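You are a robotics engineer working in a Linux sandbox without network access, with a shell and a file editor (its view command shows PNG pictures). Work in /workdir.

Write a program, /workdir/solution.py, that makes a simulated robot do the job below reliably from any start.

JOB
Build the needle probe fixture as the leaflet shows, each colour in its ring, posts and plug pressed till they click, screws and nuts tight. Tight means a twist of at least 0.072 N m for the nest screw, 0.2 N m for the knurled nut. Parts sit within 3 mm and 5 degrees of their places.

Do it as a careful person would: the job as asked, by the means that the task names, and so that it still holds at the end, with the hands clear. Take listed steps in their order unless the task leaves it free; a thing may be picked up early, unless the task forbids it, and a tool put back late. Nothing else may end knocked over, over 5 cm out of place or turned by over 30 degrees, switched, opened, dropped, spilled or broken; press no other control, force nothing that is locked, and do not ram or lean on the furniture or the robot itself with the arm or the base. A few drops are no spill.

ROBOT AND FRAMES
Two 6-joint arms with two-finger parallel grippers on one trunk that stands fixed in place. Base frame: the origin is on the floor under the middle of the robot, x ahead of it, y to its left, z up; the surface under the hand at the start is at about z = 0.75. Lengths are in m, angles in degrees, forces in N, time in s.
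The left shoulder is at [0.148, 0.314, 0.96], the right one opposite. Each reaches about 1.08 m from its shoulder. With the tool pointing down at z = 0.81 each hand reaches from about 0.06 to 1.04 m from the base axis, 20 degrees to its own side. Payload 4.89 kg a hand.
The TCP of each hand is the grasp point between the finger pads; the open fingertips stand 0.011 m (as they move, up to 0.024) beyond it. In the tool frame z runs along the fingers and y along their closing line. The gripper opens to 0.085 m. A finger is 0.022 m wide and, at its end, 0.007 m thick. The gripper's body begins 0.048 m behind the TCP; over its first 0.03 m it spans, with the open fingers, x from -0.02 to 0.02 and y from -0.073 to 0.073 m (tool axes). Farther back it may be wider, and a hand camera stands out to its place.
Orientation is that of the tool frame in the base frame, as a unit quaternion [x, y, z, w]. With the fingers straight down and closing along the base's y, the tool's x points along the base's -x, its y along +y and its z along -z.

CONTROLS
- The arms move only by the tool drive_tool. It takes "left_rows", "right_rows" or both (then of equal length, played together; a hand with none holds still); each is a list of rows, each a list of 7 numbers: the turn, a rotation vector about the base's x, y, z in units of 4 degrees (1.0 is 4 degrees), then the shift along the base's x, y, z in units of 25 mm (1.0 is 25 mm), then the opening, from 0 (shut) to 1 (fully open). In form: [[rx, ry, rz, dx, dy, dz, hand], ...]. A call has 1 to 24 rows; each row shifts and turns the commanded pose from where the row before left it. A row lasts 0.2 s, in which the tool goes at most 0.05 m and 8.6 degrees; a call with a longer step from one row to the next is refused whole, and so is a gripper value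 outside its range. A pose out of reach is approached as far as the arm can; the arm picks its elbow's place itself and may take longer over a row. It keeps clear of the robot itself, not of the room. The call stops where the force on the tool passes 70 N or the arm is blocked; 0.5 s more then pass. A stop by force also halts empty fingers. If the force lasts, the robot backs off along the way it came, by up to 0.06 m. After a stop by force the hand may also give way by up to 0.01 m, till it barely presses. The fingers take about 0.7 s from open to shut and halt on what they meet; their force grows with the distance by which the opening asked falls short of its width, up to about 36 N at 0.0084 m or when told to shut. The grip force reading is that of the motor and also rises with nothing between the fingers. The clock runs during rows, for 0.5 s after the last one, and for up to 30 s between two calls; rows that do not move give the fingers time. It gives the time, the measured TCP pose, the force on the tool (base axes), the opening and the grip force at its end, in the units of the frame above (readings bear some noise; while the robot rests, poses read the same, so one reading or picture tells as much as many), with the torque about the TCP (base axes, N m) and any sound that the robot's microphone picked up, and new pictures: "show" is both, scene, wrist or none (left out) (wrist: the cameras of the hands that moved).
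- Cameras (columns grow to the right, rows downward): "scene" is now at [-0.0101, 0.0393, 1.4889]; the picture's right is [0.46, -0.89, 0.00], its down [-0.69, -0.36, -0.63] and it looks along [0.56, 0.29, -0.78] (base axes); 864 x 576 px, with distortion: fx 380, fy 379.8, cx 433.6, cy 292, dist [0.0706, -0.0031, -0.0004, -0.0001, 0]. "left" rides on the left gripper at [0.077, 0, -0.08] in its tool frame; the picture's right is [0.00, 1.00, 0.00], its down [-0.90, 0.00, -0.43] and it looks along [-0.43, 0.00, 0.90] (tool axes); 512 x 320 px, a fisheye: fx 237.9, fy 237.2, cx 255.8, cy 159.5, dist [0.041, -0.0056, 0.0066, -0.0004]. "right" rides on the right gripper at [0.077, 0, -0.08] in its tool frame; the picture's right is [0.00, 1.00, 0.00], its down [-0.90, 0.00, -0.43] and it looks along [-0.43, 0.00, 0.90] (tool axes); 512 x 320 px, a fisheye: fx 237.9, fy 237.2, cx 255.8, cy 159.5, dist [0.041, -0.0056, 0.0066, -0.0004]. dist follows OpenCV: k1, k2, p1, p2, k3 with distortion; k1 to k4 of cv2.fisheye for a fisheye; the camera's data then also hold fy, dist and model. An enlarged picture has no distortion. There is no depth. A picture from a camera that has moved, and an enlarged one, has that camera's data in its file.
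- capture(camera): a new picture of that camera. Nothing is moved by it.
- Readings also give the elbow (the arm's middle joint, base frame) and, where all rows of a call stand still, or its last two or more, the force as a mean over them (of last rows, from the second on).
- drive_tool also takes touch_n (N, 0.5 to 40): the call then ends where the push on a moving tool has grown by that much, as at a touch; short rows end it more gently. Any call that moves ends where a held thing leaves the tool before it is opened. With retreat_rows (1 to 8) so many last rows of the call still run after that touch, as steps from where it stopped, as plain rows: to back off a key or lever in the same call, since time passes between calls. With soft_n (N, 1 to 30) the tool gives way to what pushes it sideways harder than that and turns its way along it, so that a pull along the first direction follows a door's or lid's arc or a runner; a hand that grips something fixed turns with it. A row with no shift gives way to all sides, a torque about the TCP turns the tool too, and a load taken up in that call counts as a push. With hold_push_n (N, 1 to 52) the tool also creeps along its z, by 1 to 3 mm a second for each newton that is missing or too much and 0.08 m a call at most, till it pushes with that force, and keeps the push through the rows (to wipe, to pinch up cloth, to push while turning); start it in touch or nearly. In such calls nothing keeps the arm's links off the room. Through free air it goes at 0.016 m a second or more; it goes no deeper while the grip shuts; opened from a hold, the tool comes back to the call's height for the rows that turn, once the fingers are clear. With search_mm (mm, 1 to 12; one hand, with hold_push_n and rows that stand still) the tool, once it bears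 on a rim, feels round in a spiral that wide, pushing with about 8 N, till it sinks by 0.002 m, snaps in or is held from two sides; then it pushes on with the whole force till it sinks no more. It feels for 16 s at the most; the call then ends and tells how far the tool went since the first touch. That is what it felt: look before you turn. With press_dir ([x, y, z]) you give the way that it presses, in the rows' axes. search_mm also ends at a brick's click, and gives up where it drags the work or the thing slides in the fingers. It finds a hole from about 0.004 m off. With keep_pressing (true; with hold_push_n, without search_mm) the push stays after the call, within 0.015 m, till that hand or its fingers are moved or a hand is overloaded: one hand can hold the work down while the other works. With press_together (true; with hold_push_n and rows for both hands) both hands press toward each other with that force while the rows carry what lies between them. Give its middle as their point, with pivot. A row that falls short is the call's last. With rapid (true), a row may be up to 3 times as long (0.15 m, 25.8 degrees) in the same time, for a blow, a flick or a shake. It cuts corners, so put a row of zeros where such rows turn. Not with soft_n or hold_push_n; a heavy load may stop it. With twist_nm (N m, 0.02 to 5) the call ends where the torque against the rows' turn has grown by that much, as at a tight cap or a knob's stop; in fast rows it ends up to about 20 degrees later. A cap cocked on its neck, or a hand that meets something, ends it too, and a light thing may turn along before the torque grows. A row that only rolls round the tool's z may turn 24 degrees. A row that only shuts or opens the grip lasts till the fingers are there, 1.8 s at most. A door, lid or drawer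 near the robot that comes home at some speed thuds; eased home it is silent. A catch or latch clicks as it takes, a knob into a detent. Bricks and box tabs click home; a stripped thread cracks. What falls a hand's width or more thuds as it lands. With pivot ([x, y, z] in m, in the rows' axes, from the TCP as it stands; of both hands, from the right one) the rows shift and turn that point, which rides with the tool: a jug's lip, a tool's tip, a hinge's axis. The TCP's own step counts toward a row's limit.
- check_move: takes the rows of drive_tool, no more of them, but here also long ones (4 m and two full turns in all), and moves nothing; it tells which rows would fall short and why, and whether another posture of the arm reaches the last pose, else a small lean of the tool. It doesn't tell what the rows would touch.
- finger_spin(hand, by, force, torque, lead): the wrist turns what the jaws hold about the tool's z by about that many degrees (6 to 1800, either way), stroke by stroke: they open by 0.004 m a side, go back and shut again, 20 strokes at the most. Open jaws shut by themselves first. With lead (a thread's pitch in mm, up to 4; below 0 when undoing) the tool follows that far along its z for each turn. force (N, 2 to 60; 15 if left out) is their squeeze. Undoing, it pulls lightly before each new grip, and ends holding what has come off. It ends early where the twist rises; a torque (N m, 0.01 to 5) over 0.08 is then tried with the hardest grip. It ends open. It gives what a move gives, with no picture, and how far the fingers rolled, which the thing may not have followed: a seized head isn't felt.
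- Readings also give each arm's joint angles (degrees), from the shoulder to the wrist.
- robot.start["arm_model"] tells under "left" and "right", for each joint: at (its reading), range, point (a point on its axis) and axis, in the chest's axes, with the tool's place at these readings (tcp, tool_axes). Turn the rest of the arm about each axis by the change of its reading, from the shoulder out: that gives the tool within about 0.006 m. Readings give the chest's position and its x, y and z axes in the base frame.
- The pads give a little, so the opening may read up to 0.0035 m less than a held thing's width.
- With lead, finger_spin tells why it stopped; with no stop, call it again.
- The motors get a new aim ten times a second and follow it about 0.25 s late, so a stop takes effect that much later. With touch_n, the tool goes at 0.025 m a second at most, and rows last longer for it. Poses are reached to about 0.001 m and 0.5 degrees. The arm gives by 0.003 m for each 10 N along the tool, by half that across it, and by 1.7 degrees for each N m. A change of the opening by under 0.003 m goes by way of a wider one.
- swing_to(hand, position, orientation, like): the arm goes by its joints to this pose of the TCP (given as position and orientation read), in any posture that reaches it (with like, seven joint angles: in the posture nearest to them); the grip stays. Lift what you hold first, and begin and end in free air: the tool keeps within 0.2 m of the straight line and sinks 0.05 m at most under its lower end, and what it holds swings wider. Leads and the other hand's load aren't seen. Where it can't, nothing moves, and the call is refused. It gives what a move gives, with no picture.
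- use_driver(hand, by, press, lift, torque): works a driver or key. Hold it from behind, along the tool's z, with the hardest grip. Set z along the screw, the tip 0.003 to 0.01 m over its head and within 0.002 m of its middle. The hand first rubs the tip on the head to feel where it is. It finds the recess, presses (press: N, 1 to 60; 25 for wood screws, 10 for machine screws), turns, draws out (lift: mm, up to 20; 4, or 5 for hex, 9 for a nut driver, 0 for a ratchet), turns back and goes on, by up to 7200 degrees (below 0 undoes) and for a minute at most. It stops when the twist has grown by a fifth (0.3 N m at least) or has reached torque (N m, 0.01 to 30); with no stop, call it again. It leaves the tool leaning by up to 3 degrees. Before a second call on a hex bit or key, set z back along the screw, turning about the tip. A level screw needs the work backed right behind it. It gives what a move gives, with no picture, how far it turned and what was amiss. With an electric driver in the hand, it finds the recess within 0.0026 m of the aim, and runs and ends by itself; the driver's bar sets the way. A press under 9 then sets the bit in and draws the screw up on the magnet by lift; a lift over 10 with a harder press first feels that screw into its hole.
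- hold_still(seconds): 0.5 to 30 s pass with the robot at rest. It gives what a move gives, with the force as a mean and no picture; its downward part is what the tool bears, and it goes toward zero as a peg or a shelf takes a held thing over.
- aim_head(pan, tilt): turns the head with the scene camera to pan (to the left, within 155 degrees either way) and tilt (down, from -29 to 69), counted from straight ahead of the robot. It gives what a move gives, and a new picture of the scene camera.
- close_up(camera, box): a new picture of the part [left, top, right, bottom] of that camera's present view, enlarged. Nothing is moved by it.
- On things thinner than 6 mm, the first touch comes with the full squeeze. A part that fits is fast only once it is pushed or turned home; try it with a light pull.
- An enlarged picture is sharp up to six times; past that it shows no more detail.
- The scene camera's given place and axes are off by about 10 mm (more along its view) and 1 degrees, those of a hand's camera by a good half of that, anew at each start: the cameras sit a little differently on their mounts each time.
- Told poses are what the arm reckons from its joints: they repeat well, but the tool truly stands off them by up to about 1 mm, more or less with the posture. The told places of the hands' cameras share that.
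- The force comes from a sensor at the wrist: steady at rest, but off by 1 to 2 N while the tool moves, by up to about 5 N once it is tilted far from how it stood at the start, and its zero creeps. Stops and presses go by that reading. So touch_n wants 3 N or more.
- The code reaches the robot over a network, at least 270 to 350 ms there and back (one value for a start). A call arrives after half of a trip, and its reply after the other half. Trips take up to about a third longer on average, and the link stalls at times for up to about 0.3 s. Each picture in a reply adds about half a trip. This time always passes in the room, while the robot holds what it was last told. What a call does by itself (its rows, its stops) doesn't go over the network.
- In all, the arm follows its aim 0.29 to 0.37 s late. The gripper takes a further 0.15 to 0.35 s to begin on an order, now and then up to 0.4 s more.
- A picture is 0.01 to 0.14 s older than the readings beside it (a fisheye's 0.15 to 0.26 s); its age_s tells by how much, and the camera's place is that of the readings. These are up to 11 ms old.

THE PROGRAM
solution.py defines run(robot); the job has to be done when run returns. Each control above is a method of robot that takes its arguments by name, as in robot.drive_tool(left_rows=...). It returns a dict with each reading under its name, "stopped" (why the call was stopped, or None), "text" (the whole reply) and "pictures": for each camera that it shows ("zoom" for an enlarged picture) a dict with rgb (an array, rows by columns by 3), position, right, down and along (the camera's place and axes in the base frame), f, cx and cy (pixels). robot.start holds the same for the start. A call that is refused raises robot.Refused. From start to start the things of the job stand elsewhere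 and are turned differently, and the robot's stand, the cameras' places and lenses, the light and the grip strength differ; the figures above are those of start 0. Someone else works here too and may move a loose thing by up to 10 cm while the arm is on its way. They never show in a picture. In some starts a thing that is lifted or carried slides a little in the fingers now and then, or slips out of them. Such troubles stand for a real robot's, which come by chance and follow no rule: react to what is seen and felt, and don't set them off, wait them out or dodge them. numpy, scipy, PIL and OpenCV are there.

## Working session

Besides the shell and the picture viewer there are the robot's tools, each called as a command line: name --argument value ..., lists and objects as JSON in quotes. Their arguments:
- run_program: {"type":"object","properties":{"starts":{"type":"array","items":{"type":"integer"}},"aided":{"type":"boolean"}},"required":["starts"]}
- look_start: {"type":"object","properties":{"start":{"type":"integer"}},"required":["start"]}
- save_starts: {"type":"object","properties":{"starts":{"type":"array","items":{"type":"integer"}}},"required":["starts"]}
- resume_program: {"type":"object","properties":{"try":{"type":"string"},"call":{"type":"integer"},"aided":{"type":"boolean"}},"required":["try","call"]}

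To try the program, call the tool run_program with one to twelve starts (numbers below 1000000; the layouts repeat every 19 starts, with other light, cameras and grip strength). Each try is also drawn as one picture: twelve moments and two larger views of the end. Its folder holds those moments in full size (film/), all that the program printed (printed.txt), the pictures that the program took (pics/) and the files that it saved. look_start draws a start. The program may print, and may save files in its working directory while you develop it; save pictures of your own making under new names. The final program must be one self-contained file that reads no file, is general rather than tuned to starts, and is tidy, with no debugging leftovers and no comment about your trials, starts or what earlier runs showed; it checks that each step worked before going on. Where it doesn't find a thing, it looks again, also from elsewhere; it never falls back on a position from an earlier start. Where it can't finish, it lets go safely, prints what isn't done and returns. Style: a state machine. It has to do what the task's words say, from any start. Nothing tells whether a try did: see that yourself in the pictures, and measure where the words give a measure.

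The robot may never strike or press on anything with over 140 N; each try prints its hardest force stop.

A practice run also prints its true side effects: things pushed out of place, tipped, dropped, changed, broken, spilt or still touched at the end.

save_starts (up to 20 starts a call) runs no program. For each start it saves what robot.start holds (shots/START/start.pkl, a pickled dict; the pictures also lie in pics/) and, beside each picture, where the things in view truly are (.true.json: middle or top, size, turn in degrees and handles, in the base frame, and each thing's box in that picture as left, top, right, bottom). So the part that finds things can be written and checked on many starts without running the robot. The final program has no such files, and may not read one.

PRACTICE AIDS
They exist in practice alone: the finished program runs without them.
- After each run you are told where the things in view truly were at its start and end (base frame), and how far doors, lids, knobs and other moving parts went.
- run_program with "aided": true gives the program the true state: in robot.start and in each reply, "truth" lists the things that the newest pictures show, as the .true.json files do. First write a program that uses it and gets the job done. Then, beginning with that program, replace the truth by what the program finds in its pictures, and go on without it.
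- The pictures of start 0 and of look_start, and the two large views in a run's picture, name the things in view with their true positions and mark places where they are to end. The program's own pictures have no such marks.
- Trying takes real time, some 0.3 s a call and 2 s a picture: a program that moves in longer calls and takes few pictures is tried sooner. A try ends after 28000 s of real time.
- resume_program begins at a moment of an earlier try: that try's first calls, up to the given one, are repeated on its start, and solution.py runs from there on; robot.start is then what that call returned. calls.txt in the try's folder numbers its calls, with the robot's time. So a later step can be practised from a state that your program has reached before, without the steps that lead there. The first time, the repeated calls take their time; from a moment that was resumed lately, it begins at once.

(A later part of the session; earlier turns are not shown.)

View /tmp/a.png

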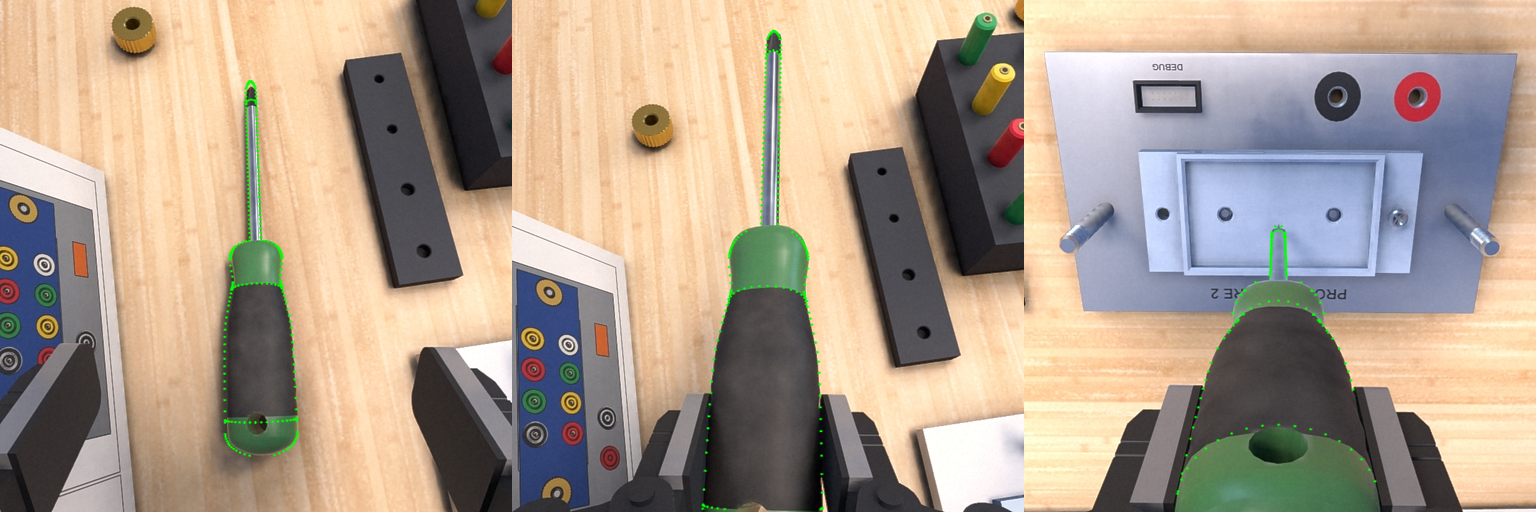

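```bash
cd /workdir; wc -l src/*.py; cat src/a_geom.py src/b_shape.py
```

```text
  102 src/a_geom.py
  156 src/b_shape.py
  288 src/c_parts.py
  383 src/d_vision.py
  188 src/e_arm.py
  334 src/f_bench.py
  523 src/g_machine.py
 1974 total
"""Builds the needle probe fixture of the leaflet with the left arm.

Lengths are in mm and angles in degrees; a pose is a 4 x 4 matrix in the base
frame. A part's own frame has its origin under its middle, z up and x along it.
"""
from collections import defaultdict, namedtuple
from enum import Enum, auto
from functools import lru_cache
from itertools import compress, product

import cv2
import numpy as np
from scipy.interpolate import PchipInterpolator
from scipy.optimize import least_squares
from scipy.spatial.transform import Rotation

TABLE = 750.0
UP = np.array([0.0, 0.0, 1.0])
FINGERS_DOWN = np.diag([-1.0, 1.0, -1.0])


# ---------------------------------------------------------------- geometry

def unit(v):
    v = np.asarray(v, float)
    return v / np.maximum(np.linalg.norm(v, axis=-1, keepdims=True), 1e-9)


def turn(rotvec):
    return Rotation.from_rotvec(np.array(rotvec, float), degrees=True).as_matrix()


def rotvec_of(matrix):
    return Rotation.from_matrix(matrix).as_rotvec(degrees=True)


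def pose(place=(0, 0, 0), axes=None, yaw=0.0):
    result = np.eye(4)
    result[:3, :3] = turn(UP * yaw) if axes is None else axes
    result[:3, 3] = place
    return result


def inverse(frame):
    return pose(-frame[:3, :3].T @ frame[:3, 3], frame[:3, :3].T)


def apply(frame, points):
    return np.asarray(points, float) @ frame[:3, :3].T + frame[:3, 3]


def shifted(frame, by):
    return pose(frame[:3, 3] + by, frame[:3, :3])


def turned(frame, rotvec, about):
    """The frame after a turn (base axes) about a point."""
    matrix = turn(rotvec)
    return pose(about - matrix @ about, matrix) @ frame


def swing(a, b):
    """The shortest turn from direction a to direction b."""
    axis = np.cross(a, b)
    angle = np.degrees(np.arctan2(np.linalg.norm(axis), np.dot(a, b)))
    return unit(axis) * angle


def angle_between(a, b):
    return float(np.degrees(np.arctan2(np.linalg.norm(np.cross(a, b)), np.dot(a, b))))


def yaw_of(frame):
    return float(np.degrees(np.arctan2(frame[1, 0], frame[0, 0])))


def tilt_of(frame):
    return angle_between(frame[:3, 2], UP)


def is_lying(frame):
    return 30 < tilt_of(frame) < 150


def wrap(angle):
    return (angle + 180.0) % 360.0 - 180.0


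def level_gap(a, b):
    return float(np.hypot(a[0] - b[0], a[1] - b[1]))


def compass(count):
    """Level directions, evenly spread."""
    a = np.arange(count) * 2 * np.pi / count
    return np.c_[np.cos(a), np.sin(a), 0 * a]


def corners_of(low, high):
    return np.array(list(product(*zip(low, high))), float)


# ---------------------------------------------------------------- shapes

class Shape:
    """A thing made of boxes and upright cylinders, with the edges and colours that it shows."""

    def __init__(self, step):
        self.step = step
        self.boxes, self.cylinders, self.walls = [], [], []
        self.points, self.tangents = np.zeros((0, 3)), np.zeros((0, 3))
        self.spots, self.colours = np.zeros((0, 3)), []

    def _add(self, points, tangents):
        self.points = np.vstack([self.points, points])
        self.tangents = np.vstack([self.tangents, np.broadcast_to(tangents, points.shape)])
        return self

    def line(self, a, b):
        a, b = np.array(a, float), np.array(b, float)
        count = max(1, round(np.linalg.norm(b - a) / self.step))
        return self._add(a + np.outer((np.arange(count) + 0.5) / count, b - a), unit(b - a))

    def rectangle(self, x, y, length, width, z):
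        corners = [(x + i * length / 2, y + j * width / 2, z)
                   for i, j in ((1, 1), (-1, 1), (-1, -1), (1, -1))]
        for k in range(4):
            self.line(corners[k - 1], corners[k])
        return self

    def circle(self, x, y, radius, z):
        out = compass(max(12, round(2 * np.pi * radius / self.step)))
        return self._add((x, y, z) + radius * out, np.cross(UP, out))

    def box(self, x, y, length, width, low, high, edges="top"):
        self.boxes.append((np.array([x - length / 2, y - width / 2, low]),
                           np.array([x + length / 2, y + width / 2, high])))
        if "top" in edges:
            self.rectangle(x, y, length, width, high)
        if "foot" in edges:
            self.rectangle(x, y, length, width, low)
        if "side" in edges:
            for i in (-length / 2, length / 2):
                for j in (-width / 2, width / 2):
                    self.line((x + i, y + j, low), (x + i, y + j, high))
        return self

    def cylinder(self, x, y, radius, low, high, edges="top side"):
        self.cylinders.append((x, y, radius, low, high))
        if "top" in edges:
            self.circle(x, y, radius, high)
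        if "foot" in edges:
            self.circle(x, y, radius, low)
        if "side" in edges:
            count = max(1, round((high - low) / self.step))
            self.walls += [(x, y, low + (high - low) * (k + 0.5) / count, radius, 0, side)
                           for k in range(count) for side in (-1, 1)]
        return self

    def lathe(self, profile):
        """Adds a smooth solid round the z axis, given its radius at some heights."""
        heights, radii = np.array(list(profile.items())).T
        for k in range(1, len(heights)):
            self.cylinder(0, 0, min(radii[k - 1:k + 1]), *heights[k - 1:k + 1], "")
        radius = PchipInterpolator(heights, radii)
        self.walls += [(0, 0, z, radius(z), radius(z, 1), side)
                       for z in np.linspace(heights[:-1], heights[1:], 4, endpoint=False).flat for side in (-1, 1)]
        return self

    def underside(self, holes=()):
        """Adds the edges that the first box, with holes of (x, y, radius), shows only from below."""
        self.rectangle(0, 0, *(2 * self.boxes[0][1][:2] - 0.7), 0)
        for hole in holes:
            self.circle(*hole, 0)
        return self

    def paint(self, colour, spots):
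        self.spots = np.vstack([self.spots, spots])
        self.colours += [colour] * len(spots)
        return self

    def paint_ring(self, colour, x, y, radius, z, count=6):
        return self.paint(colour, (x, y, z) + radius * compass(count))

    def carry(self, other, offset):
        """Adds the solids of another shape."""
        dx, dy, dz = offset
        self.boxes += [(low + offset, high + offset) for low, high in other.boxes]
        self.cylinders += [(x + dx, y + dy, radius, low + dz, high + dz) for x, y, radius, low, high in other.cylinders]
        return self

    def bounds(self):
        corners = [corner for box in self.boxes for corner in box]
        for x, y, radius, low, high in self.cylinders:
            corners += [(x - radius, y - radius, low), (x + radius, y + radius, high)]
        return np.min(corners, axis=0), np.max(corners, axis=0)

    def surface(self):
        """Points spread over all of the solids' faces."""
        def spread(low, high):
            return np.linspace(low, high, int((high - low) / 4) + 2)

        points = []
        for low, high in self.boxes:
            grid = np.stack(np.meshgrid(*map(spread, low, high)), -1).reshape(-1, 3)
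            points.append(grid[((grid == low) | (grid == high)).any(1)])
        for x, y, radius, low, high in self.cylinders:
            points += [(x, y, z) + radius * compass(16) for z in spread(low, high)]
            points += [(x, y, z) + radius / 2 * compass(6) for z in (low, high)]
        return np.vstack(points)

    def distance(self, points):
        """How far each point is from the solids; below zero inside them."""
        rows = np.ascontiguousarray(points.T)
        beyond = [np.maximum(low[:, None] - rows, rows - high[:, None]) for low, high in self.boxes]
        for x, y, radius, low, high in self.cylinders:
            beyond.append(np.array([np.sqrt((rows[0] - x) ** 2 + (rows[1] - y) ** 2) - radius,
                                    np.maximum(low - rows[2], rows[2] - high)]))
        return np.min([np.linalg.norm(np.maximum(gaps, 0), axis=0) + np.minimum(gaps.max(0), 0)
                       for gaps in beyond], axis=0)

    def hides(self, points, eye, grow=-0.1):
        """Which points lie behind the solids as seen from the eye (all in the shape's frame)."""
        ray = unit(eye - points)
        ray = np.where(np.abs(ray) < 1e-9, 1e-9, ray)
        hidden = np.zeros(len(points), bool)
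        for low, high in self.boxes:
            a, b = (low - grow - points) / ray, (high + grow - points) / ray
            enter, leave = np.minimum(a, b).max(1), np.maximum(a, b).min(1)
            hidden |= leave > np.maximum(enter, 0)
        for x, y, radius, low, high in self.cylinders:
            off = points[:, :2] - (x, y)
            square = (ray[:, :2] ** 2).sum(1)
            middle = -(off * ray[:, :2]).sum(1) / square
            room = middle ** 2 - ((off ** 2).sum(1) - (radius + grow) ** 2) / square
            half = np.sqrt(np.maximum(room, 0))
            a, b = (low - grow - points[:, 2]) / ray[:, 2], (high + grow - points[:, 2]) / ray[:, 2]
            enter = np.maximum(middle - half, np.minimum(a, b))
            leave = np.minimum(middle + half, np.maximum(a, b))
            hidden |= leave > np.maximum(enter, 0)
        return hidden

    def outline(self, eye):
        """Points and tangents of the edges and silhouettes that the eye sees."""
        points, tangents = self.points, self.tangents
        if self.walls:
            walls = np.array(self.walls)
            (dx, dy, dz), (radius, slope, side) = (eye - walls[:, :3]).T, walls[:, 3:].T
            cosine = (radius + slope * dz) / np.hypot(dx, dy)
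            a = np.arctan2(dy, dx) + side * np.arccos(np.clip(cosine, -1, 1))
            rim = walls[:, :3] + np.c_[radius * np.cos(a), radius * np.sin(a), 0 * a]
            along = unit(np.cross(np.c_[np.cos(a), np.sin(a), -slope], eye - rim))
            grazed = (np.abs(cosine) < 1) & (np.hypot(dx, dy) > 2.76 * radius)
            points, tangents = np.vstack([points, rim[grazed]]), np.vstack([tangents, along[grazed]])
        seen = ~self.hides(points, eye)
        return points[seen], tangents[seen]
```

```bash
cd /workdir; cat src/c_parts.py
```

```text
# ---------------------------------------------------------------- the gripper

PAD_HALF = 11.0
UPENDED = (126, 135, -135, -144)
Grip = namedtuple("Grip", "tool width cost makeshift", defaults=[False])


def fingertip(opening):
    """How far the fingertips stand beyond the TCP."""
    return np.sqrt(57.15 ** 2 - (opening / 2 - 5.8) ** 2) - 32.85


def finger_shape(opening):
    tip, half = fingertip(opening), opening / 2
    shape = Shape(4)
    for side in (-1, 1):
        shape.box(0, side * (half + 3.75), 2 * PAD_HALF, 7.5, tip - 38, tip, "")
        shape.box(0, side * (half + 13), 17, 12, tip - 40, tip - 9, "")
        shape.box(0, side * (half + 18), 39, 34, tip - 62, tip - 37, "")
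    return shape.box(0, 0, 40, 146, -75, -52, "")


def hand_shape(opening):
    """The fingers with the gripper's body and its camera."""
    shape = finger_shape(opening).box(0, 0, 40, 146, -75, -42, "")
    return shape.box(0, 0, 84, 100, -230, -68, "").box(68, 0, 56, 40, -115, -66, "")


@lru_cache(maxsize=None)
def hand_corners(opening):
    return np.vstack([corners_of(*box) for box in hand_shape(opening).boxes])


def grip(width, height, yaw=0, x=0, pitch=0, along=0, depth=0, cost=0):
    """A grip in the part's frame.

    The part's point (x, 0, height) lies 'along' from the pads' middle line and 'depth'
    from their tips. With a pitch the hand leans to the side of its camera.
    """
    axes = turn(UP * yaw) @ turn((0, -pitch, 0)) @ FINGERS_DOWN
    place = np.array([x, 0, height]) - axes @ (along, 0, fingertip(width) - depth)
    return Grip(pose(place, axes), width, cost + abs(pitch) / 5 + abs(x) / 10)


def upright_grips(width, heights, yaws=(0,), places=(0,), pitches=(0, 12, -12, 24, -24, 36, -36)):
    """Grips from above whose lowest pad corner is at one of the heights, best at the first."""
    return [grip(width, height + PAD_HALF * abs(np.sin(np.radians(pitch))) / 2, yaw, x, pitch,
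                 np.sign(pitch) * PAD_HALF / 2, cost=2 * heights.index(height))
            for height, yaw, x, pitch in product(heights, yaws, places, pitches)]


def corner_grips(width, height, sunk, yaws=(0,), pitches=(36, 45, -45, -54, 90, -90)):
    """Slanted grips that can turn a part onto or off its side; at the height, a pad's corner is 'sunk' past its axis."""
    grips = []
    for yaw, pitch in product(yaws, pitches):
        sin, cos = np.sin(np.radians(pitch)), np.cos(np.radians(pitch))
        along = -np.sign(round(sin * cos, 3)) * (PAD_HALF - sunk * abs(cos))
        grips.append(grip(width, height, yaw, 0, pitch, along, sunk * abs(sin), cost=4))
    return grips


def turning_grips(kind):
    """Slanted grips at either end of a flat part that lies upside down."""
    half_length, half_width, thickness = kind.shape.boxes[0][1]
    return [grip(2 * half_width, thickness / 2, yaw, (10 - half_length) * side * (-1 if yaw else 1), side * pitch,
                 -side * 7.4, 2.6) for yaw, side, pitch in product((0, 180), (1, -1), (120, 127, 134))]


def makeshift_grips(kind, frame):
    """A scatter of grips with the fingertips, across a part or end to end, to lift it out of an awkward place."""
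    yaw, length = yaw_of(frame[:, 2:] if is_lying(frame) else frame), kind.corners[:, 2].max()
    grips = []
    for quarter, sample in enumerate(np.random.default_rng(0).uniform(-1, 1, (20000, 6))):
        skew, pitch, side = sample[:3] ** 3 * (14 if quarter % 2 else 32, 50, 22)
        along, depth, height = 9 * sample[3], 3 - 1.5 * sample[4] ** 2, length / 2 + (length / 2 - 1) * sample[5]
        axes = frame[:3, :3].T @ turn(UP * (yaw + 90 * quarter + skew)) @ turn((side, -pitch, 0)) @ FINGERS_DOWN
        x, y, z = ((kind.surface - UP * height) @ axes).T
        between = np.append(y[(np.abs(x + along) < PAD_HALF + 1) & (z < depth + 1)], 0)
        width = np.ptp(between)
        if 4 < width < 70:
            place = UP * height + axes @ (-along, between.min() + width / 2, depth - fingertip(width))
            cost = (abs(skew) + abs(pitch) + 2 * abs(side) + abs(height - kind.anchor[2])) / 8
            grips.append(Grip(pose(place, axes), width, cost + (along / 5) ** 2 + 2 * (3 - depth), True))
    return grips


# ---------------------------------------------------------------- the kit

class Kind:
    """A sort of part: its shape, the turn after which it looks the same, and how to hold it.

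    'rests' are the turns from upright in which it can come to rest after a fall. A flat kind may
    also lie aslant on something else.
    """

    def __init__(self, name, shape, symmetry, grips=(), rests=(), grid=1.2, flat=False):
        self.name, self.shape, self.symmetry, self.grid, self.flat = name, shape, symmetry, grid, flat
        self.grips = sorted(grips, key=lambda option: option.cost)
        self.rests = [turn(rest) for rest in rests]
        self.surface = shape.surface()
        self.corners = corners_of(*shape.bounds())
        self.anchor = shape.spots[np.array(shape.colours) == shape.colours[0]].mean(0)
        self.middle = np.r_[self.corners.mean(0)[:2], self.anchor[2]]
        self.radius = float(np.linalg.norm(self.surface - self.middle, axis=1).max())

    def centre(self, frame):
        return apply(frame, self.middle)

    def is_upturned(self, frame):
        return self.flat and tilt_of(frame) > 90

    def colours(self, frame):
        """The colour of each of the shape's spots; flat parts are plain underneath."""
        colours = self.shape.colours
        return colours[:1] * len(colours) if self.is_upturned(frame) else colours

    def attitudes(self, axes, step=None):
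        """Poses in which it rests this way up on the plane z = 0, with its main colour over the origin."""
        step = step or min(15.0, np.degrees(1.5 * self.grid / self.radius))
        height = -((self.surface - self.anchor) @ axes.T)[:, 2].min()
        span = self.symmetry if abs(axes[2, 2]) > 0.9 else 360
        return [pose(UP * height, yaw=yaw) @ pose(-axes @ self.anchor, axes)
                for yaw in (np.arange(0, span, step) if span != ROUND else [0])]

    def crosswise(self, axes):
        """The attitudes in which it is this way up and points to the left or right, as suits a slanted grip."""
        return self.attitudes(turn(UP * (90 - yaw_of(axes if self.flat else axes[:, 2:]))) @ axes, 180)

    def alike(self, frame):
        """The poses that can't be told from this one."""
        if self.symmetry == ROUND and is_lying(frame):
            frame = frame @ pose(yaw=np.degrees(np.arctan2(frame[2, 1], frame[2, 0])))
            return [frame, frame @ pose(yaw=180)]
        return [frame @ pose(yaw=yaw) for yaw in range(0, 360, self.symmetry)]


ROUND = 15
PLATE, STUD_TOP = 13.0, 71.0
STUDS, SCREW_HOLES, DOWELS = (-85, 85), (-56, 56), (-26, 26)
POST_RINGS = {"red": (-62, -52), "black": (-26, -52)}
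SOCKET = (50, -52)
PROBE_RINGS = [("black", -39, 16), ("green", -13, 16), ("red", 13, 16), ("yellow", 39, 16),
               ("red", -39, -16), ("yellow", -13, -16), ("green", 13, -16), ("white", 39, -16)]
BLOCK_SLOTS = [pose((x, y, 6)) for x, y in product((-54, -18, 18, 54), (-21, 21))]
ON_FOOT, ON_SIDE, TOPPLING, ON_HEAD = (0, 0, 0), (0, 90, 0), (0, 120, 0), (0, 180, 0)


def make_base(steps=()):
    """The base, partly hidden by the parts of these steps."""
    shape = Shape(4).box(0, -7.5, 207.8, 124.8, 0, PLATE).box(*SOCKET, 29.2, 13.2, PLATE, PLATE + 6.2, "top foot")
    for stud, hole, dowel in zip(STUDS, SCREW_HOLES, DOWELS):
        shape.cylinder(stud, 0, 4, PLATE, STUD_TOP - 1, "side").circle(hole, 0, 3.1, PLATE)
        shape.cylinder(dowel, 0, 3, PLATE, PLATE + 6, "")
    for colour, (x, y) in POST_RINGS.items():
        shape.circle(x, y, 10.4, PLATE).circle(x, y, 4.6, PLATE).paint_ring(colour, x, y, 7.5, PLATE, 4)
    shape.paint("pale", [(x, y, PLATE) for x, y in product((-95, 10, 95), (-60, 45))])
    for step in steps:
        shape.carry(step.kind.shape, step.place[:3, 3])
    return Kind("base", shape, 360, grid=4, flat=True)


def make_block():
    shape = Shape(4).box(0, 0, 140, 72, 0, 38, "top side foot")
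    for slot in BLOCK_SLOTS:
        shape.circle(*slot[:2, 3], 6.25, slot[2, 3] + 53.2)
    shape.paint("black", [(x, y, 38) for x, y in product((-66, -36, 0, 36, 66), (-32, 0, 32))])
    return Kind("probe block", shape, 180, grid=4)


def make_rack():
    shape = Shape(4).box(0, 0, 139.7, 33.3, 0, 11.1, "top side foot")
    for x in (-54, -18, 18, 54):
        shape.circle(x, 0, 3.3, 11.1)
    shape.paint("black", [(x, y, 11.1) for x, y in product((-66, -36, 0, 36, 66), (-11, 11))])
    return Kind("rack", shape, 180, grid=4)


def make_nest():
    shape = Shape(3).box(0, 0, 130, 58, 0, 7.5, "side").rectangle(0, 0, 93.8, 58, 13)
    for side in (-1, 1):
        shape.box(side * 45.9, 0, 2, 58, 7, 13, "").box(0, side * 28, 93.8, 2, 7, 13, "")
        shape.line((side * 65, -29, 8), (side * 65, 29, 8))
        for y in (-29, 29):
            shape.line((side * 47, y, 8), (side * 65, y, 8))
        shape.circle(side * SCREW_HOLES[1], 0, 2.9, 7.7).circle(side * DOWELS[1], 0, 3.2, 7.5)
    shape.paint("pale", [(x, y, 8) for x, y in product((-58, -35, 0, 35, 58), (-19, 19))])
    grips = upright_grips(58, (2, 5), places=(0, 16, -16, 32, -32), pitches=(0, 20, -20))
    shape.underside([(x, 0, 3) for x in SCREW_HOLES + DOWELS])
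    return Kind("nest", shape, 180, grips, [ON_HEAD, ON_FOOT], grid=4, flat=True)


def make_board():
    shape = Shape(2.5).box(0, 0, 86, 50, 0, 1.7).box(0, 0, 19.6, 14.5, 1.7, 15.8, "top side foot")
    shape.box(-37, 0, 9.8, 15.8, 1.7, 8.5, "top side foot")
    for _, x, y in PROBE_RINGS:
        shape.circle(x, y, 2.7, 1.7)
    shape.paint("red", [(x, y, 1.7) for x, y in product((-31, -21, 21, 31), (-15, 15))])
    shape.paint_ring("black", 0, 0, 4, 15.8, 3).paint_ring("pale", -37, 0, 3, 8.5, 4).paint_ring("red", 37, 0, 3, 1.7, 4)
    grips = upright_grips(15, (4.5,), (0, 180)) + upright_grips(20, (4.5,), (90, 270))
    return Kind("board", shape.underside(), 360, grips, [ON_HEAD, ON_FOOT], grid=3, flat=True)


def make_bridge():
    shape = Shape(4).box(0, 0, 195.7, 55.9, 0, 12, "top side")
    shape.paint("blue", [(x, y, 12) for x, y in product((-88, -62, 62, 88), (-18, 18))])
    for x in STUDS:
        shape.circle(x, 0, 5.3, 12)
    for colour, x, y in PROBE_RINGS:
        shape.circle(x, y, 9.9, 12).circle(x, y, 4.3, 12).paint_ring(colour, x, y, 7.1, 12, 2)
    grips = upright_grips(56, (2, 4, 6), (0, 180), (0, 20, -20, 40, -40), (0, 20, -20))
    shape.underside([(x, 0, 5.3) for x in STUDS] + [(x, y, 3.6) for _, x, y in PROBE_RINGS])
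    return Kind("bridge", shape, 360, grips, [ON_HEAD, ON_FOOT], grid=4, flat=True)


def make_screw():
    shape = Shape(0.8).cylinder(0, 0, 4.46, 11.8, 15.05, "top side foot").cylinder(0, 0, 3.64, 15, 16, "top")
    shape.circle(0, 0, 2.86, 16).cylinder(0, 0, 2.52, 1.2, 11.8, "side foot").cylinder(0, 0, 2, 0, 2, "")
    shape.paint_ring("steel", 0, 0, 2, 15.5).paint("steel", [(0, 0, z) for z in (2, 4, 6, 8)])
    grips = [grip(8.8, 11.5, pitch=15, along=6.5), *(grip(8.8, 12, pitch=pitch, along=8) for pitch in (25, 35))]
    grips += corner_grips(8.8, 13.8, 2.9, pitches=(18, 23, 28, 33, 78, -102))
    return Kind("screw", shape, ROUND, grips, [(0, 78, 0), ON_HEAD, ON_FOOT], grid=0.9)


def make_sleeve():
    shape = Shape(1.5).cylinder(0, 0, 9, 0.4, 29.7, "top side foot").circle(0, 0, 4.55, 29.7).circle(0, 0, 4.55, 0.4)
    shape.paint_ring("white", 0, 0, 7, 30).paint_ring("white", 0, 0, 6, 15).paint_ring("white", 0, 0, 6, 3)
    return Kind("sleeve", shape, ROUND, upright_grips(18, (15, 21)) + corner_grips(18, 21, 7.5), [ON_SIDE, ON_FOOT])


def make_nut():
    shape = Shape(1.5).cylinder(0, 0, 12.55, 4.15, 13.8, "top side foot").circle(0, 0, 5.05, 13.8)
    shape.cylinder(0, 0, 8, 0, 4.15, "side foot").circle(0, 0, 8, 4).circle(0, 0, 5.05, 0)
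    shape.paint_ring("brass", 0, 0, 9.5, 13).paint_ring("brass", 0, 0, 10.5, 6)
    grips = upright_grips(24, (3.5, 7)) + corner_grips(24, 11, 9) + corner_grips(24, 19.2, 11, pitches=(-54,))
    grips += corner_grips(24, -5, 11.5, pitches=(126,))
    grips.append(grip(24, 12, pitch=180, cost=8))
    return Kind("nut", shape, ROUND, grips, [ON_SIDE, ON_HEAD, ON_FOOT])


def make_post(colour):
    shape = Shape(1.2).cylinder(0, 0, 7.2, 11.9, 29.6, "side").cylinder(0, 0, 7.45, 7.95, 11.9, "top side foot")
    shape.circle(0, 0, 6.9, 30).circle(0, 0, 2.6, 30).circle(0, 0, 2, 29.9).cylinder(0, 0, 2.95, 0, 8, "side")
    shape.paint_ring(colour, 0, 0, 5.5, 28).paint_ring(colour, 0, 0, 5.5, 10)
    grips = upright_grips(14.4, (14, 22)) + corner_grips(14.4, 22, 5.7)
    grips += corner_grips(14.4, 10.5, 5.7, pitches=UPENDED)
    return Kind(colour + " post", shape, ROUND, grips, [ON_SIDE, ON_HEAD, ON_FOOT])


def make_plug():
    shape = Shape(1.5).box(0, 0, 31.6, 13.4, 5.8, 23.1, "top side foot").box(0, 0, 23.5, 7.2, 0, 5.8, "side foot")
    shape.paint("orange", corners_of((-13, -4.5, 8), (13, 4.5, 22)))
    grips = upright_grips(32, (10,), (90,)) + upright_grips(14, (10,))
    grips += corner_grips(32, 17, 5.2, (90,)) + corner_grips(14, 17, 8) + corner_grips(32, 6, 5.2, (90,), UPENDED)
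    return Kind("plug", shape, 180, grips, [(90, 0, 0), ON_SIDE, ON_HEAD, ON_FOOT])


def make_probe(colour):
    shape = Shape(1.2).cylinder(0, 0, 6.25, 31.4, 52.3, "top side foot").cylinder(0, 0, 5.3, 52, 53.5, "top")
    shape.cylinder(0, 0, 2.45, 53, 54.1, "top").circle(0, 0, 1.45, 54.1)
    shape.cylinder(0, 0, 3, 12, 31.4, "side foot").cylinder(0, 0, 0.65, 0, 12, "side")
    shape.paint_ring(colour, 0, 0, 4.8, 50).paint_ring(colour, 0, 0, 4.8, 35)
    grips = upright_grips(12.5, (41, 46), pitches=(0, 12, 24))
    grips += corner_grips(12.5, 47, 4.7, pitches=(32, 38, 45, -45, -54, 90, -90))
    return Kind(colour + " probe", shape, ROUND, grips, [ON_SIDE, TOPPLING, (0, 148, 0), ON_HEAD], grid=1.8)


def driver_grip(pitch, yaw=0, depth=10):
    return grip(33.6, 165, yaw, 0, pitch, 0, depth, cost=abs(yaw) / 10 + (10 - depth) / 2 - pitch / 6)


def make_driver():
    shape = Shape(2.5).lathe({0: 0.5, 2: 1.7, 6: 2.5}).cylinder(0, 0, 2.5, 6, 98, "side").circle(0, 0, 2.5, 14)
    shape.lathe({98: 7, 100: 11, 102: 12.4, 104: 13.1, 106: 13.4, 118: 12.4, 122: 12.7, 130: 14.6, 142: 16.4,
                 156: 16.7, 170: 16.8, 191: 16.8, 195: 15.3, 198: 12, 201: 4})
    shape.circle(0, 0, 12.7, 122).circle(0, 0, 16.8, 184)
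    shape.paint_ring("green", 0, 0, 7, 110).paint("black", [(0, 0, z) for z in range(132, 175, 8)])
    grips = [driver_grip(*values) for values in product((40, 50, 58), (0, 10, -10, 20, -20), (10, 7, 4))]
    return Kind("screwdriver", shape, ROUND, grips, [ON_SIDE], grid=4)


DRIVER = make_driver()
BASE, BLOCK, RACK = make_base(), make_block(), make_rack()
NEST, BOARD, BRIDGE = make_nest(), make_board(), make_bridge()
SCREW, SLEEVE, NUT, PLUG = make_screw(), make_sleeve(), make_nut(), make_plug()
POSTS = {colour: make_post(colour) for colour in POST_RINGS}
PROBES = {colour: make_probe(colour) for colour, _, _ in PROBE_RINGS}
```

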